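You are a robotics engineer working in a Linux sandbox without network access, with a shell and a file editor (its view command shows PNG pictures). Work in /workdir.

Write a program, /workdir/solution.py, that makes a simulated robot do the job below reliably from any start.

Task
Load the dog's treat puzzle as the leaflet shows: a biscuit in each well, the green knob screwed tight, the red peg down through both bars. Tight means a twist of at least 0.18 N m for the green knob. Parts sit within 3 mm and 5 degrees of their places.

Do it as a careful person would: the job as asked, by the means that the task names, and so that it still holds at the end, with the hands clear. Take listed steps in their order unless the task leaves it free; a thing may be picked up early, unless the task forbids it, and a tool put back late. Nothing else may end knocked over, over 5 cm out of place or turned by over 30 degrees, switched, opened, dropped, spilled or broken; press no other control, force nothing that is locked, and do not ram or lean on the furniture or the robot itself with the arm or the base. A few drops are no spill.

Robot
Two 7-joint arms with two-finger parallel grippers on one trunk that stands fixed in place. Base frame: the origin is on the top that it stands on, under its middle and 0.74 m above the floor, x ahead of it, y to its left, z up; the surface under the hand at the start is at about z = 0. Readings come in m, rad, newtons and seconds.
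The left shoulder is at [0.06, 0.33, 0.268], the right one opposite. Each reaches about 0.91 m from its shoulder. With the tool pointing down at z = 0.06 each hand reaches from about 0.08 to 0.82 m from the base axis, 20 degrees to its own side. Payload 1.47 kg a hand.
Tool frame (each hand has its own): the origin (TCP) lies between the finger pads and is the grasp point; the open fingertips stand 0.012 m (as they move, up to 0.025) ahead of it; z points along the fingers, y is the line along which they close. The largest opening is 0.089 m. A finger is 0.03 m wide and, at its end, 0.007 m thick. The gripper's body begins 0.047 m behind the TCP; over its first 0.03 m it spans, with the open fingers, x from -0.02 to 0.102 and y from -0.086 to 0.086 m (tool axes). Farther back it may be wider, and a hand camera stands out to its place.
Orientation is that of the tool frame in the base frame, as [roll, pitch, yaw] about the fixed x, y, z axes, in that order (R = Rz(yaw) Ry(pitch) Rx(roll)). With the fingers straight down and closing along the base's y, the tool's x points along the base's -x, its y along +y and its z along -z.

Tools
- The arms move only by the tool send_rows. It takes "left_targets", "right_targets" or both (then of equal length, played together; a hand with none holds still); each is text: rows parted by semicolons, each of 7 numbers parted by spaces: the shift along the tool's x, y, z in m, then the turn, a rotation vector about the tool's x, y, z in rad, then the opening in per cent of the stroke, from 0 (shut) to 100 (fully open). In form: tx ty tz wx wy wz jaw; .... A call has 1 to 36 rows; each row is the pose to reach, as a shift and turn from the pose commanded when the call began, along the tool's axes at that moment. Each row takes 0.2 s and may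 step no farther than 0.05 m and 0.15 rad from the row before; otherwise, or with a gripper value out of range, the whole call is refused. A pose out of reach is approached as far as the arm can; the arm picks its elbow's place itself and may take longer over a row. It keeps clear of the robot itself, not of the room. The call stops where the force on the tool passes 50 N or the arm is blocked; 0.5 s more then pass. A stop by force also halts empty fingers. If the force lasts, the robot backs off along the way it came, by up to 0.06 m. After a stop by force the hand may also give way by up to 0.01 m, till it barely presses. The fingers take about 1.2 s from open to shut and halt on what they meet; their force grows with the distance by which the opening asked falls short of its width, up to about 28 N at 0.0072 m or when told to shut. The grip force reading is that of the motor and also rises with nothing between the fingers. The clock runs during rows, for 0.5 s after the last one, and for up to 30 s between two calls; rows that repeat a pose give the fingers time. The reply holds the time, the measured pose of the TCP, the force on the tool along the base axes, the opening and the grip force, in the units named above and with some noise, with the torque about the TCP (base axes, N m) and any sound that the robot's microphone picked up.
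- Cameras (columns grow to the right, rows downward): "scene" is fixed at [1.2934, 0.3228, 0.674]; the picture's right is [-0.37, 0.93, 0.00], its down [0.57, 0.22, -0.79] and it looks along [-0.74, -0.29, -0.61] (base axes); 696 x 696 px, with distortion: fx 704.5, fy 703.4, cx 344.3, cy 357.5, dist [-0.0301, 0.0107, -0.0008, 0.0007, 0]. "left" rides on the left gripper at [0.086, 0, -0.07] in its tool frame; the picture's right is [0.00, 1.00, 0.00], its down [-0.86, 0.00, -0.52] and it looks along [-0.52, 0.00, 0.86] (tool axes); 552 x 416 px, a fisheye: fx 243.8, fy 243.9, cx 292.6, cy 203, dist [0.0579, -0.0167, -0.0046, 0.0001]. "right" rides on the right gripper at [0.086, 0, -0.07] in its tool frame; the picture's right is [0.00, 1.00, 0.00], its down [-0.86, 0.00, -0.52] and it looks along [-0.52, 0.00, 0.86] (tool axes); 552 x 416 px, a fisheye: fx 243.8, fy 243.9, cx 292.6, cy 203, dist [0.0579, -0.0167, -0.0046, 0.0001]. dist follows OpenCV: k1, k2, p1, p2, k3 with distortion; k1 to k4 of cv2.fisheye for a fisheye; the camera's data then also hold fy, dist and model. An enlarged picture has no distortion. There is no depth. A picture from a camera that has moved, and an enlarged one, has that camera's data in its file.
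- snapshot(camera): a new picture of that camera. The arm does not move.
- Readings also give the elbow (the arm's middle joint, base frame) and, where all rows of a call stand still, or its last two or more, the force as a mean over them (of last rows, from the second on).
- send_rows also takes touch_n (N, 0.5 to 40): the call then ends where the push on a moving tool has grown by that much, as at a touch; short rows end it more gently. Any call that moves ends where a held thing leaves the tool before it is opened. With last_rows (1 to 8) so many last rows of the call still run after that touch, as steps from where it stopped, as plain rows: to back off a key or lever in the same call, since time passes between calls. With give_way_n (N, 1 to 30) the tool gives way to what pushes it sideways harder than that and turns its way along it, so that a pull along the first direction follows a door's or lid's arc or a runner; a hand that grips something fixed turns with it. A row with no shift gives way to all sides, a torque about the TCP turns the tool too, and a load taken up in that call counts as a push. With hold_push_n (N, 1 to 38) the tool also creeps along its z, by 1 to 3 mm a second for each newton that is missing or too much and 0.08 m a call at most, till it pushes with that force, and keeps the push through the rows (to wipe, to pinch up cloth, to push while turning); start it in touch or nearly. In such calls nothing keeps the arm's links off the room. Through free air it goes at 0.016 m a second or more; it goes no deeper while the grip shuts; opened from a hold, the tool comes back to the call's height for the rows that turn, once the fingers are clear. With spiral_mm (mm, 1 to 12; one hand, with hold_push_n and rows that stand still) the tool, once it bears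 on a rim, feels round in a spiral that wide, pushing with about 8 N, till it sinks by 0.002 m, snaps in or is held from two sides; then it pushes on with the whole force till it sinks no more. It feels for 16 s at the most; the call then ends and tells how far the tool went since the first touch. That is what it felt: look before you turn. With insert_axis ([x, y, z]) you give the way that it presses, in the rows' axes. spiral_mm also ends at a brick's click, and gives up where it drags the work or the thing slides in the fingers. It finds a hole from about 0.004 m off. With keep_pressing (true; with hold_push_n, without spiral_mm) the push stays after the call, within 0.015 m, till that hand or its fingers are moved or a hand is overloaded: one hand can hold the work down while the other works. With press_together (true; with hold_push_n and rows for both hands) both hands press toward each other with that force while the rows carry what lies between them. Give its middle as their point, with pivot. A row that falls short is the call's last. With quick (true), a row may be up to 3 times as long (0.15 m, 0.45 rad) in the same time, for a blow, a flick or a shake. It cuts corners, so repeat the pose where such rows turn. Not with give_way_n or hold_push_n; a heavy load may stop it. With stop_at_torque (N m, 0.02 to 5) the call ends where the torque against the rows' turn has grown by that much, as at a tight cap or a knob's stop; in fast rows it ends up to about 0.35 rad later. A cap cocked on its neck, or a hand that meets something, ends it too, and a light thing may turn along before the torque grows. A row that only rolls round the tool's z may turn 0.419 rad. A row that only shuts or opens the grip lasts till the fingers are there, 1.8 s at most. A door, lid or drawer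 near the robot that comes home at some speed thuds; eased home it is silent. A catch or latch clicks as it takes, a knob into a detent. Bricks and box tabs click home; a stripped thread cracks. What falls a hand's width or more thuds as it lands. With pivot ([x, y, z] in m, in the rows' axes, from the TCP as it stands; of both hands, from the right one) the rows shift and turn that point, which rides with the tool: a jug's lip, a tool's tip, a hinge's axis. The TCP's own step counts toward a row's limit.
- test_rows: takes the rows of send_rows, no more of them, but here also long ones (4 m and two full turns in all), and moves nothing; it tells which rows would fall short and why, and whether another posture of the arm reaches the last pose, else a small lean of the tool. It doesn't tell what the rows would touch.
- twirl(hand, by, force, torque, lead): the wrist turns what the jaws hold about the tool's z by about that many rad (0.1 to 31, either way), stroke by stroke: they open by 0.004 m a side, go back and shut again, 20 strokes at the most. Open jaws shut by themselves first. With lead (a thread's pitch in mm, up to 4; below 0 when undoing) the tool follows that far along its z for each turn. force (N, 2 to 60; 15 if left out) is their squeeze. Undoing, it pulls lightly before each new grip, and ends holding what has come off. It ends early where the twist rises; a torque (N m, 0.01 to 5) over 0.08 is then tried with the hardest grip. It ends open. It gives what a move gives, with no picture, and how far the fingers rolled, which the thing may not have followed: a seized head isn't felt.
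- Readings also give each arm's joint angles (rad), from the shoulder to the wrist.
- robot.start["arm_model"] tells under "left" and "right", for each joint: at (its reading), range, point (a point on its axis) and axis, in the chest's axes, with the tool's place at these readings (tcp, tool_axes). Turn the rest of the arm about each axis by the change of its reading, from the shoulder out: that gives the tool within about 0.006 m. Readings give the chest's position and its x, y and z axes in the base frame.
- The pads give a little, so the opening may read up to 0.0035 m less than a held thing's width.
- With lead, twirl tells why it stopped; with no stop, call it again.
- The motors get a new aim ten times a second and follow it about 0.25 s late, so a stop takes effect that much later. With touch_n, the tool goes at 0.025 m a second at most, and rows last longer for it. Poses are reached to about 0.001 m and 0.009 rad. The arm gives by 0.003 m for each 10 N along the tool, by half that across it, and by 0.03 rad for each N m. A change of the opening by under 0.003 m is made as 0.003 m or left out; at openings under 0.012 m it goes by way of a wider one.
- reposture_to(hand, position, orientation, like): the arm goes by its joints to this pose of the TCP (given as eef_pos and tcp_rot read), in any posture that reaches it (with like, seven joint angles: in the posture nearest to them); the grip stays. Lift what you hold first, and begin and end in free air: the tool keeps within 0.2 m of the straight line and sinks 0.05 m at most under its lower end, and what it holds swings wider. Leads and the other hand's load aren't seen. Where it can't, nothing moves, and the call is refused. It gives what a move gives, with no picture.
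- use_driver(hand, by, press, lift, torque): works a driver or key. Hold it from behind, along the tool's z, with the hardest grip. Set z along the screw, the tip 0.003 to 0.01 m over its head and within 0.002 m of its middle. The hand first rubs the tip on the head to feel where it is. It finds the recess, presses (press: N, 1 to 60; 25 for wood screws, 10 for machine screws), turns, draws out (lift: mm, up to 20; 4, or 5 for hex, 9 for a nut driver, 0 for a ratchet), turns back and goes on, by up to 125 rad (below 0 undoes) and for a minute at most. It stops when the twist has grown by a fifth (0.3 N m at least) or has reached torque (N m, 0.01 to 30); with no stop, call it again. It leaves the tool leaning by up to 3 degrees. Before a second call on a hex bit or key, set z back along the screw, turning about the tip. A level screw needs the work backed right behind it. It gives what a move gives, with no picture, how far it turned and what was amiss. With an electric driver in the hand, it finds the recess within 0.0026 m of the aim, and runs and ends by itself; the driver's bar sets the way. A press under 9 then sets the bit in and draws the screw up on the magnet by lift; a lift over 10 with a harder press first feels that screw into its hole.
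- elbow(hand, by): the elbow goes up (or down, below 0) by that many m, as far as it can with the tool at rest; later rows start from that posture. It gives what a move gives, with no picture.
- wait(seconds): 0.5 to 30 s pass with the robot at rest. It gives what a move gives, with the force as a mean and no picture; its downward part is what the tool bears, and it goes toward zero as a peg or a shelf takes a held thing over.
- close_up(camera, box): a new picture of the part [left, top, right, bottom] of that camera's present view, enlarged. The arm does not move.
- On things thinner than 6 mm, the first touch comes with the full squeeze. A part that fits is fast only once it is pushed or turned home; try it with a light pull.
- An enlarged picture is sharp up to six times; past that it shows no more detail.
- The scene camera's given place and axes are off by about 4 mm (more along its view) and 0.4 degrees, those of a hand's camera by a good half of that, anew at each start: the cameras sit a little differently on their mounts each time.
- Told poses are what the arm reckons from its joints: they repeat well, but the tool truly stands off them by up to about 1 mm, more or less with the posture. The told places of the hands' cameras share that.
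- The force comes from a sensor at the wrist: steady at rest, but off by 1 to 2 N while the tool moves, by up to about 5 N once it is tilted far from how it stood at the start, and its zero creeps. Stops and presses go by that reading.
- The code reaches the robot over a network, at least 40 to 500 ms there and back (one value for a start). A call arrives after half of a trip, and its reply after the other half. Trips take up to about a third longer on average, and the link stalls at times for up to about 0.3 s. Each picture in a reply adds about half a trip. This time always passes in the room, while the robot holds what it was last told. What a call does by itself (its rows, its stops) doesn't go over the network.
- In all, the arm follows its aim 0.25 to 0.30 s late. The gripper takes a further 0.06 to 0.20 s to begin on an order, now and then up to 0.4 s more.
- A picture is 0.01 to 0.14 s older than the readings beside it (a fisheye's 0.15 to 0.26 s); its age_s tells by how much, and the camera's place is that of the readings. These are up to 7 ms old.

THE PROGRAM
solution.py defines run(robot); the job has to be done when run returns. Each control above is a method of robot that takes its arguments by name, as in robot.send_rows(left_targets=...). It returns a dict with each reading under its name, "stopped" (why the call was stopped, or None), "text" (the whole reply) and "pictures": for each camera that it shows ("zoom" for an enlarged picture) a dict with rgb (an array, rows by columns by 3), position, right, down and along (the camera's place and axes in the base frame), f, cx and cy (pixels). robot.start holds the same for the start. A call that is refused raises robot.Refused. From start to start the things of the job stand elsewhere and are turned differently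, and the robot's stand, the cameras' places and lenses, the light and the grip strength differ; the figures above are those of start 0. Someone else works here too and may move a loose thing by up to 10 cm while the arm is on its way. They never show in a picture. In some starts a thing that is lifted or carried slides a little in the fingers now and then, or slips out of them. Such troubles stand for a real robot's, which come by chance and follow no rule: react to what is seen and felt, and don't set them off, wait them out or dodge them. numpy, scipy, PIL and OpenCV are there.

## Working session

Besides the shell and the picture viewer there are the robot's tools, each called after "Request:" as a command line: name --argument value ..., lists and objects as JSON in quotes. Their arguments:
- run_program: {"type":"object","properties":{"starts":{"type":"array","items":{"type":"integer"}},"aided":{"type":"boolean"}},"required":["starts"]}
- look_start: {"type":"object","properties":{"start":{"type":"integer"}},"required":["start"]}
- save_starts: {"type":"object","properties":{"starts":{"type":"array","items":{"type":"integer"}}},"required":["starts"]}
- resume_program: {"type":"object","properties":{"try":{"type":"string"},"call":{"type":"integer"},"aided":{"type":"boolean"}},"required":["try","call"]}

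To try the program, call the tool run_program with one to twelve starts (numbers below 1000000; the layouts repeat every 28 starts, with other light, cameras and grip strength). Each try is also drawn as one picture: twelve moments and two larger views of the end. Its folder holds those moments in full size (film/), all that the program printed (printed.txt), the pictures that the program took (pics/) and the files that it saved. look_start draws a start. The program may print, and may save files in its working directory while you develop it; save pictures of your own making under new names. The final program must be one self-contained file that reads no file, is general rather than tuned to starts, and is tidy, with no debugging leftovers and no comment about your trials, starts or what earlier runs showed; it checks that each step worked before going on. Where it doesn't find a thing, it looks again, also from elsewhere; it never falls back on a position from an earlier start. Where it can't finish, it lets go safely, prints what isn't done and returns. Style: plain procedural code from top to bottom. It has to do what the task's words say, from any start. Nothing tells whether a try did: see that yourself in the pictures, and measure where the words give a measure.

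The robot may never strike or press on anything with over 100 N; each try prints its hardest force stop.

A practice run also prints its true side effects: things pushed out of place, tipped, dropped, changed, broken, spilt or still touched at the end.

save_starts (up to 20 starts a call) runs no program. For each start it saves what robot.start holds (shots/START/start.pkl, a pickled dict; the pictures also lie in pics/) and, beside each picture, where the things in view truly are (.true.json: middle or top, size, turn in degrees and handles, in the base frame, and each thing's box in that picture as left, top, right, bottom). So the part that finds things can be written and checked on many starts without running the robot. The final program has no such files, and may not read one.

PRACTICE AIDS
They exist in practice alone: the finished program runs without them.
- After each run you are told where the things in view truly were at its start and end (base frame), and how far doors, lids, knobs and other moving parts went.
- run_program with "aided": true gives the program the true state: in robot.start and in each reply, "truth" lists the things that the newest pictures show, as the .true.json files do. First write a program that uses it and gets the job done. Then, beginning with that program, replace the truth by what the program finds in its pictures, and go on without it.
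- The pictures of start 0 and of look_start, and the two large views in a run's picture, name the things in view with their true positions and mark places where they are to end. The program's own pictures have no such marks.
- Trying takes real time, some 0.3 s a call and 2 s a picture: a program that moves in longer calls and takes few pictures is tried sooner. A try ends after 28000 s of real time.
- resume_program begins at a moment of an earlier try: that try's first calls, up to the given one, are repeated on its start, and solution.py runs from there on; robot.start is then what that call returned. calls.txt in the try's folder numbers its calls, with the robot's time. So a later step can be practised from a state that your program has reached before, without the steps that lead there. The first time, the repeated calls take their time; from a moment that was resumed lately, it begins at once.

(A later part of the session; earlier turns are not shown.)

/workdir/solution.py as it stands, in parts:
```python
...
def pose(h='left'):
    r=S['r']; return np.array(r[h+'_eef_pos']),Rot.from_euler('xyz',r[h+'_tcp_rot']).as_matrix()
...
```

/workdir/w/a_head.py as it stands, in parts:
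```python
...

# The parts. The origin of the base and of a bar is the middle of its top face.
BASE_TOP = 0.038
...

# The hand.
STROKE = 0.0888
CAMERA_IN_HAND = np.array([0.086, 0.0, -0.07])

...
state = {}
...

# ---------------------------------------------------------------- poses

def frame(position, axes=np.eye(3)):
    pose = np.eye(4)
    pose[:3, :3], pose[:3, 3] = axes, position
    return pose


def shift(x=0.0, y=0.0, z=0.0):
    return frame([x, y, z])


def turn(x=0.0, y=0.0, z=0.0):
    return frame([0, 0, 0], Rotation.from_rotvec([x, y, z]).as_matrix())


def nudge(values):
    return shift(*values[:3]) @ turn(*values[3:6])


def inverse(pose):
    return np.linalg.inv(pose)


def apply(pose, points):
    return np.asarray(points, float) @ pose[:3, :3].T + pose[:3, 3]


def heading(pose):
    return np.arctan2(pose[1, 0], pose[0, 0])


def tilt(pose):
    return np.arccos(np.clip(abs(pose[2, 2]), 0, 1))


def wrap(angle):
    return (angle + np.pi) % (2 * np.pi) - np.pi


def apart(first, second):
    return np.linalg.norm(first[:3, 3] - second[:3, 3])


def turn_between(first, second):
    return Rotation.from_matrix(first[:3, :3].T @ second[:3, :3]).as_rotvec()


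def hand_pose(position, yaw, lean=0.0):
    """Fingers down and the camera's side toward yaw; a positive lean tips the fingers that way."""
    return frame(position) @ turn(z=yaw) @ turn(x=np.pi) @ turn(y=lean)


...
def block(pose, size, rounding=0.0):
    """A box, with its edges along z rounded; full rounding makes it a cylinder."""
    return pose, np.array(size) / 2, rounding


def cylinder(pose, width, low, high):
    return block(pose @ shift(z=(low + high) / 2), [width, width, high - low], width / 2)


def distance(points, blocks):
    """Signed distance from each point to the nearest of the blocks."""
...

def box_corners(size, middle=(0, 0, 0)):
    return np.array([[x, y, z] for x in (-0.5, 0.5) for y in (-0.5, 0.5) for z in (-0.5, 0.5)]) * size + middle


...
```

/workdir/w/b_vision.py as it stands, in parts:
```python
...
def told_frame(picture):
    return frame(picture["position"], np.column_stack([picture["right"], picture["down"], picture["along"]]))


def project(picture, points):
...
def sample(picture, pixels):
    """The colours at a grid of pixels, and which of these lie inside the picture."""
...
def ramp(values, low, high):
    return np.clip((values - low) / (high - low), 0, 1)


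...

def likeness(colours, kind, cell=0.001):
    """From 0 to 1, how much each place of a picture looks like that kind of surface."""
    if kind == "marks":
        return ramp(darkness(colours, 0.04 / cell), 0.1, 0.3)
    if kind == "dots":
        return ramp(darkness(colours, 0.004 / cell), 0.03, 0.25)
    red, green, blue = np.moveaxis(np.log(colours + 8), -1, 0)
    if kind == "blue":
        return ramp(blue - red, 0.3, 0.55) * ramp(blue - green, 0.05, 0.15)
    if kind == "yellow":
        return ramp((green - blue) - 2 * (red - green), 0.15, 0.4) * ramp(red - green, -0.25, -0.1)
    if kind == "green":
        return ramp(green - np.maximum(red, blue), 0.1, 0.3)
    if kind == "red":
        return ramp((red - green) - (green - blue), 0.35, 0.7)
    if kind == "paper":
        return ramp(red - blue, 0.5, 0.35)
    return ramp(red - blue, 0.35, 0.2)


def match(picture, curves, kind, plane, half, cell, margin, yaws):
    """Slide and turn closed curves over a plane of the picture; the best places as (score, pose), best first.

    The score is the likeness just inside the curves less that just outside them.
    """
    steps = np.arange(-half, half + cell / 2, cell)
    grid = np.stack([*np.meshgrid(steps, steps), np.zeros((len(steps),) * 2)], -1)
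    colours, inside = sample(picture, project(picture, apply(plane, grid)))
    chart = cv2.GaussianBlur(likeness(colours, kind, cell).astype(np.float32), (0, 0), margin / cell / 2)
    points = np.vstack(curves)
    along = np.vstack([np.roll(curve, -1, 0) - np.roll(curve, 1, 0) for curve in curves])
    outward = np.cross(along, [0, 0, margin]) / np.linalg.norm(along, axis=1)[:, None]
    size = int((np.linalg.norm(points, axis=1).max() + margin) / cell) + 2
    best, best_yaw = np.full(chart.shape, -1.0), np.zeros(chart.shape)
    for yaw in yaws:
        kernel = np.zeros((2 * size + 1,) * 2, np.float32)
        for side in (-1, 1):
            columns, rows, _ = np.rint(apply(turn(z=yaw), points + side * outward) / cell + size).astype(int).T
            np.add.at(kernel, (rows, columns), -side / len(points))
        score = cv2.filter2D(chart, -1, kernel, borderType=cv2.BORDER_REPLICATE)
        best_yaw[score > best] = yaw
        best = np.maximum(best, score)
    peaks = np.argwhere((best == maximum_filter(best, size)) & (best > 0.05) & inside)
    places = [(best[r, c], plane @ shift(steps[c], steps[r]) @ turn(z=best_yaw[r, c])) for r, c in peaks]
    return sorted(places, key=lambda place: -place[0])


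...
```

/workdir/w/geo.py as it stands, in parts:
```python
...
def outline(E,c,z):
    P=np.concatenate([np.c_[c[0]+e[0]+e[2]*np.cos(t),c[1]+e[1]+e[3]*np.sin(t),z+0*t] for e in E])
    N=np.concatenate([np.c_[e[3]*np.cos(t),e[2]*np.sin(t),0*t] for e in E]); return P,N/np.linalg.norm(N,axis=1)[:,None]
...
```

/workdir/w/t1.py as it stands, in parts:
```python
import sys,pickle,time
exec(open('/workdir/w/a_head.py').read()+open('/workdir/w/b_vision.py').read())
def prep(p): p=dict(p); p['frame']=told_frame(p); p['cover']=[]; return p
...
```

View /workdir/w/m.png

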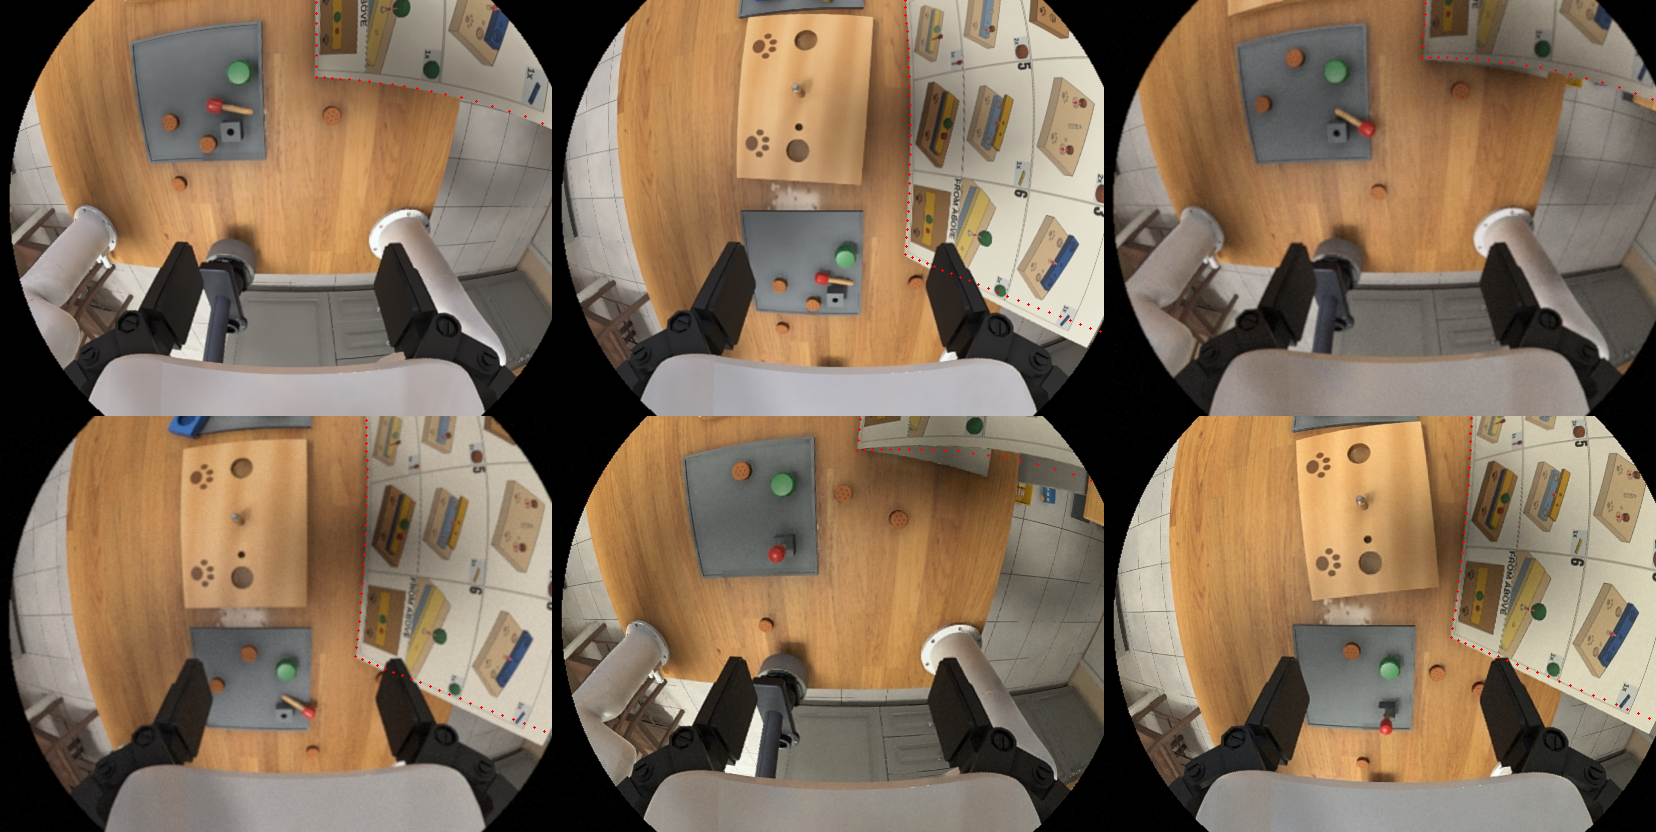

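```bash
cd /workdir && head -3 runs/008_start0/printed.txt; python3 - <<'E'
import pickle,numpy as np
np.set_printoptions(precision=2,suppress=True,linewidth=200)
for s in list(range(0,28,2))+[43,71,68]:
    st=pickle.load(open(f'/workdir/shots/{s}/start.pkl','rb'))
    o=[]
    for h,sy in(('left',.33),('right',-.33)):
        p=np.array(st[h+'_eef_pos']); az=np.arctan2(p[1]-sy,p[0]-.06); yaw=st[h+'_tcp_rot'][2]
        o.append('%s yaw %.2f rel %.2f J7 %.2f J1 %.2f'%(p,yaw,(yaw-az+np.pi)%(2*np.pi)-np.pi,st[h+'_joint angles'][6],st[h+'_joint angles'][0]))
    print(s,' | '.join(o))
print({k:v for k,v in st['arm_model']['right'].items() if k in('range',)})
E
```

```text
park t 6.7 [0.1214, -0.5787, 0.4204] [-3.14, -0.003, 2.34] q [0.574, -1.307, -0.51, 1.943, -0.71, 2.337, -2.447] F [-0.3, 0.3, -0.1] gap 0.0887 0.0 stop None
s t 14.0 [0.2578, 0.1398, 0.2859] [3.135, -0.003, -0.007] q [0.222, -0.796, 0.387, 2.477, 0.281, 1.421, 0.452] F [0.2, 0.2, 0.2] gap 0.0887 0.0 stop None
s t 19.1 [0.2574, -0.1203, 0.2848] [-3.14, 0.0, 0.002] q [0.155, 0.087, 1.042, 1.822, -0.079, 1.278, 1.22] F [0.3, 0.0, 0.2] gap 0.0887 0.1 stop None
0 [0.35 0.18 0.34] yaw 3.14 rel -2.67 J7 -2.48 J1 0.92 | [ 0.42 -0.2   0.25] yaw 3.14 rel 2.79 J7 -2.54 J1 1.15
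2 [0.43 0.17 0.26] yaw 3.14 rel -2.74 J7 -2.68 J1 0.68 | [ 0.41 -0.22  0.29] yaw -3.14 rel 2.84 J7 -2.41 J1 1.36
4 [0.4  0.23 0.3 ] yaw 3.14 rel -2.85 J7 -2.67 J1 0.81 | [ 0.43 -0.17  0.29] yaw 3.14 rel 2.74 J7 -2.44 J1 1.44
6 [0.37 0.13 0.34] yaw 3.14 rel -2.57 J7 -2.40 J1 1.11 | [ 0.42 -0.19  0.28] yaw 3.14 rel 2.76 J7 -2.43 J1 1.42
8 [0.42 0.19 0.3 ] yaw 3.14 rel -2.76 J7 -2.69 J1 0.67 | [ 0.42 -0.2   0.26] yaw -3.14 rel 2.79 J7 -2.41 J1 1.40
10 [0.42 0.2  0.28] yaw 3.14 rel -2.79 J7 -2.47 J1 1.31 | [ 0.37 -0.13  0.35] yaw 3.14 rel 2.56 J7 -2.44 J1 1.00
12 [0.36 0.14 0.36] yaw -3.14 rel -2.59 J7 -2.42 J1 1.08 | [ 0.41 -0.22  0.32] yaw 3.14 rel 2.84 J7 -2.54 J1 1.13
14 [0.44 0.15 0.27] yaw 3.14 rel -2.70 J7 -2.36 J1 1.66 | [ 0.36 -0.16  0.34] yaw 3.14 rel 2.62 J7 -2.44 J1 1.03
16 [0.36 0.16 0.32] yaw 3.14 rel -2.63 J7 -2.41 J1 1.08 | [ 0.45 -0.24  0.27] yaw 3.14 rel 2.91 J7 -2.37 J1 1.59
18 [0.37 0.13 0.34] yaw 3.14 rel -2.57 J7 -2.42 J1 1.07 | [ 0.42 -0.2   0.31] yaw -3.14 rel 2.78 J7 -2.42 J1 1.42
20 [0.38 0.11 0.34] yaw -3.14 rel -2.53 J7 -2.46 J1 0.88 | [ 0.43 -0.17  0.27] yaw 3.14 rel 2.73 J7 -2.55 J1 1.16
22 [0.37 0.13 0.34] yaw 3.14 rel -2.58 J7 -2.50 J1 0.81 | [ 0.34 -0.19  0.34] yaw 3.14 rel 2.68 J7 -2.41 J1 1.08
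24 [0.43 0.17 0.3 ] yaw 3.14 rel -2.73 J7 -2.67 J1 0.69 | [ 0.36 -0.16  0.32] yaw -3.14 rel 2.63 J7 -2.42 J1 1.06
26 [0.42 0.19 0.27] yaw -3.14 rel -2.78 J7 -2.54 J1 1.15 | [ 0.36 -0.16  0.35] yaw -3.14 rel 2.62 J7 -2.40 J1 1.11
43 [0.44 0.15 0.28] yaw -3.14 rel -2.70 J7 -2.50 J1 1.36 | [ 0.41 -0.21  0.32] yaw -3.14 rel 2.81 J7 -2.42 J1 1.39
71 [0.37 0.14 0.35] yaw 3.14 rel -2.59 J7 -2.39 J1 1.14 | [ 0.37 -0.13  0.32] yaw -3.14 rel 2.57 J7 -2.40 J1 1.10
68 [0.38 0.1  0.34] yaw 3.14 rel -2.52 J7 -2.46 J1 0.89 | [ 0.44 -0.25  0.26] yaw 3.14 rel 2.94 J7 -2.39 J1 1.55
{'range': [[-3.05433, 3.05433], [-2.02458, 2.05949], [-3.05433, 3.05433], [-0.05236, 3.15905], [-3.05433, 3.05433], [-1.65806, 3.10669], [-3.05433, 3.05433]]}
```

```bash
cd /workdir && cat > w/c_motion.py <<'E'
# ---------------------------------------------------------------- moving

def note(reply):
    state["reading"] = reply
    return reply


def tool_pose(hand="left"):
    reading = state["reading"]
    return frame(reading[hand + "_eef_pos"], Rotation.from_euler("xyz", reading[hand + "_tcp_rot"]).as_matrix())


def bearing(pose):
    """The direction from the left shoulder; the wrist rolls nearly half a turn to either side of it."""
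    return np.arctan2(pose[1, 3] - SHOULDER[1], pose[0, 3] - SHOULDER[0])


def stance(pose, hand="left"):
    """A hand's pose as position, swing away from straight down and a yaw that its wrist can roll to."""
    swing = Rotation.align_vectors([pose[:3, 2]], [[0, 0, -1]])[0].as_rotvec()
    middle = bearing(pose) if hand == "left" else np.pi
    return np.r_[pose[:3, 3], swing, middle + wrap(heading(turn(*-swing) @ pose) - middle)]


def between(start, goal, pace, hand="left"):
    """The poses on the straight way from start to goal, at most pace apart."""
    first, last = stance(start, hand), stance(goal, hand)
    count = int(max(apart(start, goal) / pace, np.linalg.norm((last - first)[3:]) / 0.12)) + 1
    return [nudge(values) @ hand_pose([0, 0, 0], values[6]) for values in np.linspace(first, last, count + 1)[1:]]


def reachable(pose):
    """Whether the wrist lies within the arm's length, with its roll short of the limits."""
    x, y, z = apply(inverse(pose @ shift(z=-0.247)), SHOULDER)
    return np.hypot(np.hypot(x, y) - 0.076, z) < 0.638 and abs(stance(pose)[6] - bearing(pose)) < 2.6


def send(robot, poses, hand="left", **options):
    """Play the poses, in as many calls as it takes; gives why the arm stopped, if it did."""
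    start, jaw = tool_pose(hand), 100 * (state["opening"] / STROKE if hand == "left" else 1)
    for first in range(0, len(poses), 22):
        rows = [[*apply(inverse(start), pose[:3, 3]), *turn_between(start, pose), jaw] for pose in poses[first:first + 22]]
        text = ";".join(" ".join(f"{value:.5f}" for value in row) for row in rows)
        stopped = note(robot.send_rows(**{hand + "_targets": text}, **options))["stopped"]
        if stopped:
            return stopped
        start = poses[first + len(rows) - 1]
    return None


E
cat > w/dev.py <<'E'


# ---- dev harness
import pickle, time, traceback
DEV = []
TXT = open("log.txt", "w")
def fmt(P): return "None" if P is None else '%.4f,%.4f,%.4f y%.1f t%.1f' % (*P[:3, 3], np.degrees(heading(P)), np.degrees(tilt(P)))
def dbg(*a):
    TXT.write("[%d] " % len(DEV) + " ".join(fmt(x) if getattr(x, "shape", 0) == (4, 4) else ("%.4f" % x if isinstance(x, float) else str(x)) for x in a) + "\n"); TXT.flush()
class Logged:
    def __init__(self, robot):
        self.robot, self.start, self.Refused = robot, robot.start, robot.Refused
    def __getattr__(self, name):
        def call(**kw):
            t = time.time()
            r = getattr(self.robot, name)(**kw)
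            DEV.append((name, {k: v for k, v in kw.items() if not k.endswith("targets")}, {k: v for k, v in r.items() if k != "pictures"}))
            if "left_eef_pos" in r:
                dbg("  ", name, DEV[-1][1], "n%d" % (kw.get("left_targets", "").count(";") + 1), r["clock"], r["left_eef_pos"], r["left_tcp_rot"], "F", r["left_contact_force"], "gap", r["left_finger_gap"], r["left_gripper_force"], "J7", r["left_joint angles"][6], r["stopped"] or "", "%.1fs" % (time.time() - t))
            return r
        return call
_run = run
def run(robot):
    try:
        _run(Logged(robot))
    except Exception:
        print(traceback.format_exc()[-900:]); dbg(traceback.format_exc())
    finally:
        pickle.dump(DEV, open("dev.pkl", "wb"))
E
python3 - <<'E'
s=open('/workdir/w/a_head.py').read()
s=s.replace("# The hand.\nSTROKE = 0.0888\n","# The robot.\nSHOULDER = np.array([0.06, 0.33, 0.268])\nSTROKE = 0.0888\n")
open('/workdir/w/a_head.py','w').write(s)
E
cat > w/x1.py <<'E'
def run(robot):
    np.set_printoptions(precision=2, suppress=True, linewidth=200)
    note(robot.start); state["opening"]=STROKE
    def err(g): p=tool_pose(); return np.r_[(p[:3,3]-g[:3,3])*1000, p[:3,:3]@turn_between(g,p)*1000]
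    P=[tool_pose("right")]; P+=[shift(z=0.4-P[0][2,3])@P[0], hand_pose([0.2,-0.4,0.42],np.pi), hand_pose([0.12,-0.58,0.42],np.pi-0.8)]
    send(robot, [p for a,b in zip(P,P[1:]) for p in between(a,b,0.045,"right")], "right")
    dbg(state["reading"]["right_eef_pos"])
    for g in (hand_pose([0.5,0.2,0.2],0),hand_pose([0.58,0.0,0.16],0),hand_pose([0.58,0.0,0.16],1.2),hand_pose([0.3,0.0,0.12],-1.5)):
        send(robot, between(tool_pose(), g, 0.04)); dbg("arrive", err(g))
        for k in range(3): note(robot.wait(seconds=0.5)); dbg("wait", err(g))
        for k in range(3): send(robot,[g,g,g]); dbg("fix", err(g))
        for k in range(4):
            g=shift(x=0.0003)@g; send(robot,[g,g,g]); dbg("x+.3", err(g))
        for k in range(3):
            g=shift(z=-0.012)@g; send(robot,between(tool_pose(),g,0.002)+[g],touch_n=4); dbg("down12", err(g))
    dbg(state["reading"]["text"])
E
cat w/a_head.py w/b_vision.py w/c_motion.py w/x1.py w/dev.py > solution.py; python3 -c "
import scipy,cv2,numpy;print(scipy.__version__,cv2.__version__,numpy.__version__)"
```

```text
1.16.1 4.12.0 2.3.5
```

Request:
run_program --starts '[1]' --aided true

```text
start 1: the program ran to its end; ended at 110 s after 59 calls; force stops 0; side effects: none; picture: runs/010_start1/film.png
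truly, at the start (base frame, m): treat puzzle base middle [0.581, 0.008, 0.042], turned 176.0 degrees; blue bar middle [0.855, 0.065, 0.024], turned 180.0 degrees; yellow bar middle [0.855, -0.025, 0.02], turned 180.0 degrees; dog biscuit middle [0.16, -0.092, 0.007], turned -95.0 degrees; dog biscuit middle [0.146, 0.074, 0.007], turned -124.0 degrees; dog biscuit middle [0.24, -0.121, 0.007], turned -175.0 degrees; dog biscuit middle [0.37, 0.02, 0.013], turned 180.0 degrees; red peg middle [0.286, 0.022, 0.014], turned 170.0 degrees; green knob middle [0.355, -0.033, 0.019], turned 73.0 degrees; treat puzzle leaflet middle [0.54, -0.269, 0.133], turned -179.0 degrees; biscuit board middle [0.31, 0.02, 0.014], turned 180.0 degrees; coffee maker water tank middle [0.552, -0.49, 0.277], turned 90.0 degrees; capsule coffee maker socket switch middle [0.398, -0.554, 0.309], turned to 9.0 degrees (shut -9.0, open 9.0); capsule coffee maker cord middle [0.44, -0.543, 0.189]; capsule coffee maker plug middle [0.406, -0.58, 0.275], turned 90.0 degrees
truly, at the end (base frame, m): treat puzzle base middle [0.581, 0.008, 0.042], turned 176.0 degrees; blue bar middle [0.855, 0.065, 0.024], turned 180.0 degrees; yellow bar middle [0.855, -0.025, 0.02], turned 180.0 degrees; dog biscuit middle [0.16, -0.092, 0.007], turned -95.0 degrees; dog biscuit middle [0.146, 0.074, 0.007], turned -124.0 degrees; dog biscuit middle [0.24, -0.121, 0.007], turned -175.0 degrees; dog biscuit middle [0.37, 0.02, 0.013], turned 180.0 degrees; red peg middle [0.286, 0.022, 0.014], turned 170.0 degrees; green knob middle [0.355, -0.033, 0.019], turned 73.0 degrees; biscuit board middle [0.31, 0.02, 0.014], turned 180.0 degrees; capsule coffee maker socket switch middle [0.398, -0.554, 0.309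], turned to 9.0 degrees (shut -9.0, open 9.0); capsule coffee maker plug middle [0.406, -0.58, 0.275], turned 90.0 degrees; treat puzzle leaflet middle [0.54, -0.269, 0.133], turned -179.0 degrees
truly, parts that move: capsule coffee maker socket switch turns from -9 (shut) to 9 (open) degrees: 9 at the start, 9 to 9 on the way, 9 at the end
```

```bash
cd /workdir && grep -v "send_rows\|   wait" runs/010_start1/log.txt; grep send_rows runs/010_start1/log.txt | head -12 | cut -c1-200
```

```text
[1] [0.1197, -0.5802, 0.4198]
[3] arrive [ 0.    0.4   0.   -0.59 -2.   -0.  ]
[4] wait [ 0.    0.3   0.    1.59 -2.    2.  ]
[5] wait [ 0.    0.3  -0.1   1.59 -2.    2.  ]
[6] wait [ 0.    0.3   0.    1.59 -2.    2.  ]
[7] fix [ 0.    0.3   0.    1.59 -2.    2.  ]
[8] fix [ 0.   -0.6  -0.1   0.42  4.   -4.  ]
[9] fix [ 0.1  -0.6  -0.1   0.42  4.   -4.  ]
[10] x+.3 [-0.2   0.6   0.4   1.61 -5.    5.  ]
[11] x+.3 [ 0.3   0.    0.3  -8.59 -0.02  5.  ]
[12] x+.3 [ 0.    0.4  -1.   -0.59  3.   -4.  ]
[13] x+.3 [ 0.   -0.6   0.3   1.58 -5.   -4.  ]
[14] down12 [-0.3   0.1  -0.1   1.59  2.   -0.  ]
[15] down12 [-0.3   0.1   0.4   1.59  2.   -0.  ]
[16] down12 [ 0.3  -0.2   0.4   1.59  2.   -0.  ]
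[17] arrive [ 0.7   0.4  -0.2  -1.59  2.    1.  ]
[18] wait [ 0.4   0.7   0.   -3.59  2.    1.  ]
[19] wait [ 0.4   0.7   0.   -3.59  2.    1.  ]
[20] wait [ 0.4   0.7   0.   -3.59  2.    1.  ]
[21] fix [ 0.2 -0.4  0.  -0.4 -7.   2. ]
[22] fix [ 0.5   0.4  -0.3   5.59  4.01  1.99]
[23] fix [-0.4   0.3   0.3  -3.59  2.    2.  ]
[24] x+.3 [-0.3 -0.5  0.2 -1.6 -3.  -3. ]
[25] x+.3 [ 0.4 -0.1 -0.1 -1.6 -3.  -3. ]
[26] x+.3 [-0.3   0.7   0.1   6.59  0.02  5.  ]
[27] x+.3 [ 0.2  -0.4   0.   -5.59  5.01 -2.99]
[28] down12 [-0.1  0.3  0.1 -1.6 -4.  -4. ]
[29] down12 [-0.4  -0.5  -0.2   3.59  0.01  4.  ]
[30] down12 [ 0.3  -0.1   0.    3.6  -1.99  4.  ]
[31] arrive [ 0.   -0.4   0.1  -4.08  3.29  1.  ]
[32] wait [ 0.3  -0.    0.1  -4.08  3.3  -1.  ]
[33] wait [ 0.3  -0.1   0.1  -4.08  3.3  -1.  ]
[34] wait [ 0.3  -0.    0.1  -4.08  3.3  -1.  ]
[35] fix [ 0.2   0.9   0.   -4.08  3.3  -1.  ]
[36] fix [-0.2  -0.2   0.    6.38 -2.92 -1.  ]
[37] fix [-0.3   0.    0.1  -1.67 -4.28 -1.  ]
[38] x+.3 [ 0.3  -0.    0.3  -4.08  3.3  -1.  ]
[39] x+.3 [ 0.   -0.2   0.3   4.26  5.42 -0.99]
[40] x+.3 [-0.2  -0.1  -1.   -2.03 -5.21 -1.  ]
[41] x+.3 [-0.2  -0.1   0.1   6.32 -3.06  8.  ]
[42] down12 [ 0.6   0.3  -0.2  -4.08  3.3  -3.  ]
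[43] down12 [ 0.    0.3   0.4  -4.08  3.3  -3.  ]
[44] down12 [-0.5  -0.2  -0.4   6.37 -2.93 -3.  ]
[46] arrive [-0.2  -1.8   0.   -4.94 -0.95  3.  ]
[47] wait [ 0.3  -1.7   0.1  -4.94 -0.95  4.  ]
[48] wait [ 0.3  -1.7   0.1  -4.94 -0.95  4.  ]
[49] wait [ 0.3  -1.7   0.1  -4.94 -0.95  4.  ]
[50] fix [-0.1   0.3  -0.2   3.73  3.87  4.01]
[51] fix [ 0.2   0.3   0.2   0.25 -3.58 -3.  ]
[52] fix [ 0.2   0.3   0.2   0.25 -3.58 -3.  ]
[53] x+.3 [-0.2  -0.2   0.2  -2.33  4.43  6.  ]
[54] x+.3 [-0.1  -0.3   0.4   0.25 -3.58 -3.  ]
[55] x+.3 [-0.5  -0.2  -0.9   0.25 -3.58 -3.  ]
[56] x+.3 [ 0.3   0.1   0.2  -2.38  5.44 -3.01]
[57] down12 [ 0.6   0.3  -0.1   2.52  6.79  3.01]
[58] down12 [-0.2   0.1  -0.6  -1.74 -3.73  3.  ]
[59] down12 [-0.   -0.1   1.   -2.73 -3.8   3.01]
[59] clock: 109.4
left_eef_pos: [0.3012, -0.0001, 0.085]
left_tcp_rot: [-3.138, -0.003, -1.497]
left_contact_force: [0.0, -0.1, 0.1]
left_moment: [0.01, -0.01, -0.01]
left_finger_gap: 0.0888
left_gripper_force: 0.0
left_joint angles: [0.906, 0.04, 0.035, 2.457, -0.005, 0.641, -0.553]
left_elbow: [0.0984, 0.279, 0.5589]
right_eef_pos: [0.1201, -0.5798, 0.4199]
right_tcp_rot: [-3.14, 0.002, 2.344]
right_contact_force: [0.2, 0.2, 0.2]
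right_moment: [-0.02, 0.03, 0.0]
right_finger_gap: 0.0888
right_gripper_force: 0.1
right_joint angles: [0.565, -1.311, -0.51, 1.946, -0.712, 2.334, -2.459]
right_elbow: [-0.155, -0.4972, 0.3879]
left joints allow a turn about the tool's z of: [2.443, -3.491]
chest position: [-0.0, -0.0, 0.2681]
chest axes: [[1.0, 0.0, 0.0], [0.0, 1.0, 0.0], [0.0, 0.0, 1.0]]
[1]    send_rows {} n1 4.1000 [0.3699, 0.1275, 0.327] [-3.14, -0.003, 3.14] F [-0.2, 0.0, 0.0] gap 0.0888 0.0000 J7 -2.4350  3.4s
[2]    send_rows {} n22 9.4000 [0.476, 0.1865, 0.224] [3.138, 0.002, -0.576] F [-0.1, 0.2, -0.3] gap 0.0888 0.1000 J7 -0.2250  4.2s
[3]    send_rows {} n5 11.3000 [0.5, 0.2004, 0.2] [3.141, -0.002, 0.0] F [0.2, 0.1, 0.2] gap 0.0888 0.1000 J7 0.2910  2.0s
[7]    send_rows {} n3 16.9000 [0.5, 0.2003, 0.2] [-3.14, -0.002, 0.002] F [0.1, -0.1, 0.0] gap 0.0888 0.1000 J7 0.2910  1.5s
[8]    send_rows {} n3 18.4000 [0.5, 0.1994, 0.1999] [3.142, 0.004, -0.004] F [-0.1, 0.1, 0.3] gap 0.0888 0.1000 J7 0.2830  1.2s
[9]    send_rows {} n3 19.9000 [0.5001, 0.1994, 0.1999] [3.142, 0.004, -0.004] F [-0.2, 0.0, 0.1] gap 0.0888 0.0000 J7 0.2830  1.2s
[10]    send_rows {} n3 21.3000 [0.5001, 0.2006, 0.2004] [-3.14, -0.005, 0.005] F [0.0, -0.3, 0.0] gap 0.0888 0.0000 J7 0.2970  1.1s
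[11]    send_rows {} n3 22.8000 [0.5009, 0.2, 0.2003] [3.133, 0.0, 0.005] F [-0.2, 0.1, 0.0] gap 0.0888 0.0000 J7 0.2840  1.4s
[12]    send_rows {} n3 24.3000 [0.5009, 0.2004, 0.199] [3.141, 0.003, -0.004] F [-0.2, 0.1, 0.1] gap 0.0888 0.0000 J7 0.2810  1.2s
[13]    send_rows {} n3 25.8000 [0.5012, 0.1994, 0.2003] [-3.14, -0.005, -0.004] F [0.2, 0.1, 0.0] gap 0.0888 0.0000 J7 0.2900  1.2s
[14]    send_rows {'touch_n': 4} n8 28.2000 [0.5009, 0.2001, 0.1879] [-3.14, 0.002, 0.0] F [-0.1, 0.0, 0.0] gap 0.0888 0.0000 J7 0.2840  2.1s
[15]    send_rows {'touch_n': 4} n7 30.5000 [0.5009, 0.2001, 0.1764] [-3.14, 0.002, 0.0] F [0.1, 0.0, 0.2] gap 0.0888 0.1000 J7 0.2830  2.5s
```

```bash
cd /workdir
python3 - <<'E'
s=open('/workdir/w/a_head.py').read()
a=s.index('# The parts.'); b=s.index('# ---------------------------------------------------------------- poses')
s=s[:a]+'''# The parts. A part's origin is the middle of its top face; the peg's is the middle of its head.
BASE_SIZE = (0.24, 0.18, 0.038)
STUD_HEIGHT = 0.046
WELL_X, WELL_RADIUS, WELL_DEPTH = 0.078, 0.016, 0.015
HOLE_X, HOLE_RADIUS, PIVOT_RADIUS = 0.046, 0.00535, 0.0066
BAR_LENGTH = 0.21
WIDTH = {"blue bar": 0.046, "yellow bar": 0.046, "biscuit": 0.026, "knob": 0.034, "peg": 0.02}
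HEIGHT = {"blue bar": 0.02, "yellow bar": 0.012, "biscuit": 0.013, "knob": 0.025, "peg": 0.024}
SHAFT_WIDTH, SHAFT_LENGTH = 0.0095, 0.042
BARS = ("blue bar", "yellow bar")
BISCUITS = ("biscuit 1", "biscuit 2", "biscuit 3", "biscuit 4")

# The board that the small parts lie on, with the peg's holder, and the sloping panel of the leaflet.
BOARD_WIDTH, BOARD_TOP, RIM_TOP = 0.2, 0.006, 0.009
HOLDER_PLACE, HOLDER_WIDTH = (0.05, 0.055), 0.028
LEAFLET_WIDTH, LEAFLET_LENGTH, LEAFLET_SLOPE = 0.42, 0.328, 0.941

# The robot.
SHOULDER = np.array([0.06, 0.33, 0.268])
STROKE = 0.0888

# The robot's readings, aim, camera and grip; the poses of the things, as they were last seen.
state = {}
seen = {}


class Trouble(Exception):
    """A step did not go as planned."""


def kind_of(name):
    return name.rstrip(" 1234")


'''+s[b:]
a=s.index('def box_corners')
s=s[:a]+'''def solids(name):
    """The room that a thing takes up, as blocks about its origin."""
    kind, middle = kind_of(name), np.eye(4)
    if kind == "base":
        return [block(shift(z=-BASE_SIZE[2] / 2), BASE_SIZE), cylinder(middle, 0.01, 0, STUD_HEIGHT)]
    if kind in BARS:
        return [block(shift(z=-HEIGHT[kind] / 2), [BAR_LENGTH, WIDTH[kind], HEIGHT[kind]])]
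    if kind == "peg":
        neck = -HEIGHT[kind] / 2
        return [cylinder(middle, WIDTH[kind], neck, -neck), cylinder(middle, SHAFT_WIDTH, neck - SHAFT_LENGTH, neck)]
    if kind == "board":
        rims = [block(turn(z=quarter * np.pi / 2) @ shift(BOARD_WIDTH / 2 - 0.003, 0, -RIM_TOP / 2), [0.006, BOARD_WIDTH, RIM_TOP])
                for quarter in range(4)]
        return rims + [block(shift(*HOLDER_PLACE, HOLDER_WIDTH / 2 - RIM_TOP), [HOLDER_WIDTH] * 3)]
    if kind == "leaflet":
        panel = turn(x=-LEAFLET_SLOPE) @ shift(y=-LEAFLET_LENGTH / 2)
        return [block(panel, [LEAFLET_WIDTH + 0.012, LEAFLET_LENGTH + 0.012, 0.016]),
                block(shift(y=-0.09), [LEAFLET_WIDTH + 0.006, 0.18, 0.008])]
    return [cylinder(middle, WIDTH[kind], -HEIGHT[kind], 0)]


def placed(pose, blocks):
    return [(pose @ place, half, rounding) for place, half, rounding in blocks]


def skin(blocks):
    """Points all over the blocks' faces."""
    points = []
    for pose, half, rounding in blocks:
        spacing = np.clip(np.sort(half)[1] / 3, 0.003, 0.012)
        grid = np.stack(np.meshgrid(*[np.linspace(-h, h, int(2 * h / spacing) + 2) for h in half]), -1).reshape(-1, 3)
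        depth = distance(grid, [(np.eye(4), half, rounding)])
        points.append(apply(pose, grid[(depth < 1e-6) & (depth > (-spacing if rounding else -1e-6))]))
    return np.vstack(points)


def box_corners(size, middle=(0, 0, 0)):
    return np.array([[x, y, z] for x in (-0.5, 0.5) for y in (-0.5, 0.5) for z in (-0.5, 0.5)]) * size + middle


def ring(radius, z=0.0, x=0.0, y=0.0, radius_y=None, count=24):
    angles = np.linspace(0, 2 * np.pi, count, endpoint=False)
    return np.column_stack([x + radius * np.cos(angles), y + (radius_y or radius) * np.sin(angles), np.full(count, z)])


def resample(corners, count):
    """Evenly spaced points along a closed polygon."""
    loop = np.vstack([corners, corners[:1]])
    way = np.r_[0, np.cumsum(np.linalg.norm(np.diff(loop, axis=0), axis=1))]
    return np.column_stack([np.interp(np.linspace(0, way[-1], count, endpoint=False), way, column) for column in loop.T])


def rectangle(length, width):
    return resample(np.array([[-1, -1, 0], [1, -1, 0], [1, 1, 0], [-1, 1, 0]]) * [length / 2, width / 2, 0], 120)


def lathe(profile):
    return np.vstack([ring(radius, z, count=48) for radius, z in profile])


def outlines(kind):
    """What the camera sees of a thing: its convex bodies as point sets, and the closed curves on its top."""
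    wells = [ring(WELL_RADIUS, x=side * WELL_X, count=36) for side in (-1, 1)]
    peg_hole = ring(HOLE_RADIUS, x=HOLE_X)
    if kind == "base":
        paws = []
        for x in (-0.0701, 0.0701):
            paws.append(ring(0.01045, x=x, y=-0.0669, radius_y=0.0094))
            paws += [ring(0.00445, x=x + dx, y=y, radius_y=0.0056, count=12)
                     for dx, y in ((-0.0152, -0.055), (-0.00565, -0.0462), (0.00565, -0.0462), (0.0152, -0.055))]
        return [box_corners(BASE_SIZE, [0, 0, -BASE_SIZE[2] / 2])], paws + wells + [peg_hole]
    if kind in BARS:
        body = box_corners([BAR_LENGTH, WIDTH[kind], HEIGHT[kind]], [0, 0, -HEIGHT[kind] / 2])
        return [body], [ring(PIVOT_RADIUS), peg_hole] + (wells if kind == "blue bar" else [])
    if kind == "biscuit":
        body = lathe([(0.0115, 0), (0.013, -0.0015), (0.013, -0.0115), (0.0115, -0.013)])
        return [body], [ring(0.0011, x=x, y=y, count=10) for x, y, _ in [*ring(0.007, count=6), (0, 0, 0)]]
    if kind == "knob":
        return [lathe([(0.0145, 0), (0.0166, -0.003), (0.0166, -0.017), (0.012, -0.025)])], []
    if kind == "peg":
        head = lathe([(0.003, 0.012), (0.01, 0.0075), (0.01, -0.011), (0.009, -0.012)])
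        return [head, lathe([(SHAFT_WIDTH / 2, -0.012), (SHAFT_WIDTH / 2, -0.051), (0.003, -0.054)])], []
    if kind == "board":
        holder = box_corners([HOLDER_WIDTH, HOLDER_WIDTH, HOLDER_WIDTH - BOARD_TOP], [*HOLDER_PLACE, 0.008])
        return [box_corners([BOARD_WIDTH, BOARD_WIDTH, RIM_TOP], [0, 0, -RIM_TOP / 2]), holder], []
    return [apply(turn(x=-LEAFLET_SLOPE), box_corners([LEAFLET_WIDTH, LEAFLET_LENGTH, 0.002], [0, -LEAFLET_LENGTH / 2, 0]))], []


def pattern(kind):
    """How a thing is picked out in a picture: flat curves, what fills them, the chart's cell, the curves' margin, their period."""
    if kind == "base":
        return outlines(kind)[1], "marks", 0.0015, 0.002, 2 * np.pi
    if kind in BARS:
        return [rectangle(BAR_LENGTH, WIDTH[kind])], kind.split()[0], 0.002, 0.005, np.pi
    if kind == "biscuit":
        return outlines(kind)[1], "dots", 0.0005, 0.001, np.pi / 3
    if kind == "knob":
        return [ring(0.0175)], "green", 0.001, 0.005, 0.01
    if kind == "peg":
        return [ring(0.0115)], "red", 0.001, 0.005, 0.01
    if kind == "board":
        return [rectangle(BOARD_WIDTH, BOARD_WIDTH)], "grey", 0.002, 0.006, np.pi / 2
    return [np.linspace([LEAFLET_WIDTH / 2, 0, 0], [-LEAFLET_WIDTH / 2, 0, 0], 100)], "grey", 0.003, 0.006, 2 * np.pi


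'''
open('/workdir/w/a_head.py','w').write(s)

s=open('/workdir/w/b_vision.py').read()
a=s.index('def match(')
s=s[:a].replace('''    if kind == "paper":
        return ramp(red - blue, 0.5, 0.35)
    return ramp(red - blue, 0.35, 0.2)''','''    return ramp(red - blue, 0.5, 0.3)''').replace('kind, cell=0.001','surface, cell').replace('if kind ==','if surface ==')+'''def visible(picture, places):
    """Which of the places the picture shows, with nothing known in front of them."""
    eye = picture["frame"][:3, 3]
    rays = places[:, None] + (eye - places)[:, None] * (np.linspace(0.12, 0.9, 40) ** 2)[None, :, None]
    return sample(picture, project(picture, places)[None])[1][0] & (distance(rays, picture["cover"]).min(1) > 0.0005)


def match(picture, kind, plane, half):
    """Slide and turn a thing's pattern over a plane of the picture; the good places as (score, pose), best first.

    The score is the likeness just inside the pattern's curves less that just outside them.
    """
    curves, surface, cell, margin, period = pattern(kind)
    points = np.vstack(curves)
    along = np.vstack([np.roll(curve, -1, 0) - np.roll(curve, 1, 0) for curve in curves])
    outward = np.cross(along, [0, 0, margin]) / np.linalg.norm(along, axis=1)[:, None]
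    radius = np.linalg.norm(points, axis=1).max() + margin
    size = int(radius / cell) + 2
    steps = np.arange(-half - radius, half + radius, cell)
    grid = np.stack([*np.meshgrid(steps, steps), np.zeros((len(steps),) * 2)], -1)
    colours, inside = sample(picture, project(picture, apply(plane, grid)))
    chart = cv2.GaussianBlur((likeness(colours, surface, cell) * inside).astype(np.float32), (0, 0), margin / cell / 2)
    best, best_yaw = np.full(chart.shape, -1.0), np.zeros(chart.shape)
    for yaw in np.arange(-period / 2, period / 2, 1.2 * margin / radius):
        kernel = np.zeros((2 * size + 1,) * 2, np.float32)
        for side in (-1, 1):
            columns, rows, _ = np.rint(apply(turn(z=yaw), points + side * outward) / cell + size).astype(int).T
            np.add.at(kernel, (rows, columns), -side / len(points))
        score = cv2.filter2D(chart, -1, kernel, borderType=cv2.BORDER_CONSTANT)
        best_yaw[score > best] = yaw
        best = np.maximum(best, score)
    peaks = np.argwhere((best == maximum_filter(best, int(0.036 / cell))) & (best > 0.3) & (np.abs(grid).max(-1) < half))
    places = [(best[r, c], plane @ shift(steps[c], steps[r]) @ turn(z=best_yaw[r, c])) for r, c in peaks]
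    places = [place for place in places if visible(picture, apply(place[1], points[::4])).mean() > 0.6]
    return sorted(places, key=lambda place: -place[0])


def find_edges(picture, kind, pose, reach):
    """The edges in the picture within reach of the thing's visible outline.

    Gives the outline's points on the thing, their normals and the edges in pixels, and the edges' strength.
    """
    bodies, curves = outlines(kind)
    for body in bodies:
        hull = cv2.convexHull(project(picture, apply(pose, body)).astype(np.float32), returnPoints=False)
        curves.append(resample(body[hull[:, 0]], 72))
    points = np.vstack(curves)
    along = np.vstack([np.roll(curve, -1, 0) - np.roll(curve, 1, 0) for curve in curves])
    places, eye = apply(pose, points), picture["frame"][:3, 3]
    pixels = project(picture, places)
    tangents = project(picture, apply(pose, points + 0.01 * along)) - pixels
    normals = tangents[:, ::-1] * [1, -1] / (np.linalg.norm(tangents, axis=1)[:, None] + 1e-12)
    offsets = np.linspace(-1, 1, 33) * max(2.5, reach * picture["f"] / np.linalg.norm(places - eye, axis=1).mean())
    colours, _ = sample(picture, pixels[:, None] + offsets[None, :, None] * normals[:, None])
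    step = offsets[1] - offsets[0]
    slope = np.linalg.norm(gaussian_filter1d(np.sqrt(colours), max(1.0, 1.0 / step), axis=1, order=1), axis=2) / step
    peak = (slope[:, 1:-1] * (1 - 0.5 * np.linspace(-1, 1, 31) ** 2)).argmax(1) + 1
    before, strength, after = (slope[np.arange(len(points)), peak + k] for k in (-1, 0, 1))
    offset = offsets[peak] + step * np.clip((before - after) / np.minimum(2 * (before - 2 * strength + after), -1e-9), -1, 1)
    keep = visible(picture, places)
    return points[keep], normals[keep], (pixels + offset[:, None] * normals)[keep], strength[keep]


def edge_errors(picture, pose, edges):
    """How many pixels each edge lies off its outline."""
    points, normals, pixels, _ = edges
    return ((project(picture, apply(pose, points)) - pixels) * normals).sum(1)


def pixel_size(picture, pose):
    return apart(pose, picture["frame"]) / picture["f"]


def agreement(pictures, kind, pose, slack=0.0004):
    """The share of the thing's visible outline that lies on an edge, in the picture where it is least."""
    shares = []
    for picture in pictures:
        size = pixel_size(picture, pose)
        edges = find_edges(picture, kind, pose, 2.5 * max(slack, size))
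        good = (np.abs(edge_errors(picture, pose, edges)) < max(slack / size, 1)) * ramp(edges[3], 0.05, 0.12)
        shares.append(good.sum() / max(len(good), 30))
    return min(shares)


def fit(pictures, kind, guess, doubt, reach=0.003):
    """Fit a thing's outline to the edges of the pictures; doubt is the leeway along and about its own axes."""
    doubt, values = np.array(doubt) + 1e-7, np.zeros(6)
    for reach in np.geomspace(reach, 0.0006, 4):
        edges = [find_edges(picture, kind, guess @ nudge(values * doubt), reach) for picture in pictures]
        weights = np.concatenate([ramp(found[3], 0.02, 0.12) for found in edges])

        def errors(trial):
            pose = guess @ nudge(trial * doubt)
            off = [edge_errors(picture, pose, found) * pixel_size(picture, pose) for picture, found in zip(pictures, edges)]
            return np.r_[np.arcsinh(np.concatenate(off) / reach * 8) * weights, trial]

        values = least_squares(errors, values, loss="soft_l1", max_nfev=15).x
    return guess @ nudge(values * doubt)


def best_fit(pictures, kind, guesses, doubt, reach=0.003):
    """The best of the fits from the likeliest guesses, and its agreement."""
    guesses = sorted(guesses, key=lambda guess: -agreement(pictures, kind, guess, reach / 2))[:4]
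    fits = [fit(pictures, kind, guess, doubt, reach) for guess in guesses]
    return max(((pose, agreement(pictures, kind, pose)) for pose in fits), key=lambda found: found[1])


'''
open('/workdir/w/b_vision.py','w').write(s)
E
cat > w/t1.py <<'E'
import sys,pickle,time
exec(open('/workdir/w/a_head.py').read()+open('/workdir/w/b_vision.py').read())
def prep(p,cover=[]): p=dict(p); p['frame']=told_frame(p); p['cover']=cover; return p
def fmt(P): return '%.4f,%.4f,%.4f y%.1f t%.1f'%(*P[:3,3],np.degrees(heading(P)),np.degrees(tilt(P)))
if __name__=='__main__':
  for s in (0,2,5,21,22,26,24):
    L=pickle.load(open(f'/workdir/runs/008_start{s}/log.pkl','rb')); V=[l for l in L if l['tag']=='survey']; F=[l for l in L if l['tag']=='fish']
    TR=[t for l in L for t in l['truth'] or [] if 'centre' in t]
    t=time.time(); p=prep(F[2]['pic'])
    m=match(p,'leaflet',shift(0.6,-0.12),0.2)
    P,q=best_fit([p],'leaflet',[x[1] for x in m[:3]],[.03,.01,0,0,0,.05],0.02)
    tr=[t for t in TR if t['name']=='treat puzzle leaflet'][0]
    print('==',s,'leaf',['%.2f'%x[0] for x in m[:3]],fmt(P@shift(y=-.0965)),'%.2f'%q,tr['centre'],tr['yaw'],'%.1fs'%(time.time()-t))
    cover=placed(P,solids('leaflet'))
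    for kind,z,nm in(('biscuit',.016,'dog biscuit'),('knob',.025,'green knob'),('peg',.025,'red peg'),('board',.009,'biscuit board'),('base',.038,'treat puzzle base'),('blue bar',.034,'blue bar'),('yellow bar',.026,'yellow bar')):
        o=[]; t=time.time()
        for l in V:
            m=match(prep(l['pic'],cover),kind,shift(*l['T'][:2],z),0.19)
            tr=[np.array(t['centre']) for t in TR if t['name']==nm]
            o.append(' '.join('%.2f%s'%(a,'*' if any(np.linalg.norm(P[:2,3]-c[:2])<(0.03 if kind=='peg' else 0.01) for c in tr) else '') for a,P in m[:5]))
        print(kind[:5],'|'.join(o),'%.1fs'%(time.time()-t),end='  ' if kind!='biscuit' else '\n')
    print()
E
python3 w/t1.py
```

```text
== 0 leaf ['0.86', '0.52', '0.51'] 0.5414,-0.2457,-0.0000 y0.4 t0.0 0.70 [0.543, -0.245, 0.133] -179.0 0.9s
biscu 0.75* 0.73* 0.60* 0.35 0.34|0.67* 0.61* 0.48* 0.35 0.33|0.32 0.31|0.31| 1.6s
knob |0.81*|0.85*|| 0.2s  peg 0.89*|0.89*||| 0.2s  board 0.68* 0.41 0.36|0.59* 0.36|0.42|0.60 0.59| 1.0s  base ||0.82* 0.32||0.34 9.2s  blue  |||0.89*| 1.2s  yello |||0.87*| 1.2s  
== 2 leaf ['0.70', '0.69', '0.54'] 0.5515,-0.2662,0.0000 y-1.1 t0.0 0.65 [0.632, -0.264, 0.133] 179.0 0.9s
biscu 0.83* 0.79* 0.68* 0.36 0.33|0.77* 0.55* 0.55* 0.35 0.33|0.55* 0.54* 0.33 0.31|0.30| 1.5s
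knob |0.84*|0.84*|| 0.2s  peg |0.89*||| 0.1s  board 0.67* 0.32|0.58*|0.42|0.71 0.67 0.37 0.36| 0.9s  base ||0.87* 0.33||0.34 8.6s  blue  |||0.88*| 1.3s  yello |||0.91*| 1.2s  
== 5 leaf ['0.78', '0.53', '0.51'] 0.5539,-0.2488,-0.0000 y4.3 t0.0 0.45 [0.597, -0.245, 0.133] -178.0 0.9s
biscu 0.72* 0.69* 0.61* 0.31 0.31|0.64* 0.47* 0.46* 0.32 0.31|||0.68* 1.4s
knob 0.62|0.93*|0.85*|| 0.1s  peg 0.57*|0.87*||| 0.1s  board 0.69* 0.42 0.33|0.59*|0.41|0.69 0.65 0.37 0.36 0.31| 0.9s  base ||0.86* 0.33||0.33 8.3s  blue  |||0.91*| 1.1s  yello |||0.93*| 1.1s  
== 21 leaf ['0.78', '0.78', '0.54'] 0.5801,-0.2514,-0.0000 y-5.5 t0.0 0.76 [0.592, -0.251, 0.133] 175.0 0.8s
biscu 0.81* 0.70* 0.33 0.33 0.32|0.78* 0.71* 0.62* 0.52* 0.35|0.58* 0.52* 0.32 0.31 0.31|0.37 0.35 0.32| 1.4s
knob |0.88*|0.89*|| 0.1s  peg |0.87*||| 0.1s  board 0.66* 0.41 0.32|0.60*|0.42|0.71 0.65 0.36 0.36| 0.8s  base ||0.85* 0.32|0.31|0.33 8.1s  blue  |||0.89*| 1.2s  yello |||0.89*| 1.2s  
== 22 leaf ['0.82', '0.51', '0.51'] 0.5600,-0.2572,0.0000 y-3.8 t0.0 0.71 [0.571, -0.258, 0.133] 176.0 0.8s
biscu 0.78* 0.75* 0.63* 0.34 0.34|0.73* 0.49* 0.40* 0.32 0.32|0.54* 0.49*|| 1.3s
knob |0.78*|0.80*|| 0.1s  peg 0.89*|0.90*||| 0.1s  board 0.65* 0.40 0.35|0.56*|0.41|0.69 0.68| 0.9s  base ||0.79* 0.31||0.32 9.0s  blue  |||0.92*| 1.3s  yello |||0.75*| 1.3s  
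== 26 leaf ['0.84', '0.51', '0.51'] 0.5517,-0.2598,0.0000 y-1.8 t0.0 0.81 [0.565, -0.259, 0.133] 178.0 0.9s
biscu 0.75* 0.49* 0.36 0.32|0.59* 0.58* 0.32 0.32 0.32|0.31*|| 1.4s
knob |0.83*|0.86*|| 0.1s  peg |0.90*||| 0.1s  board 0.68* 0.41 0.32|0.57* 0.39|0.41|0.64 0.61 0.37 0.37| 0.9s  base ||0.77*||0.76* 0.30 9.0s  blue  |||0.81*| 1.2s  yello |||0.89*| 1.2s  
== 24 leaf ['0.79', '0.55', '0.47'] 0.5755,-0.2772,0.0000 y0.3 t0.0 0.66 [0.615, -0.271, 0.133] -180.0 0.9s
biscu 0.80* 0.69* 0.69* 0.57* 0.34|0.79* 0.42* 0.36 0.35 0.34|0.52*|0.32| 1.5s
knob |0.86*|0.88*|| 0.2s  peg |0.89*||| 0.1s  board 0.66* 0.39 0.32|0.57* 0.40|0.42|0.69 0.65 0.37 0.36| 1.0s  base ||0.81* 0.30|0.32|0.32 8.7s  blue  |||0.91*| 1.2s  yello |||0.91*| 1.2s  
```

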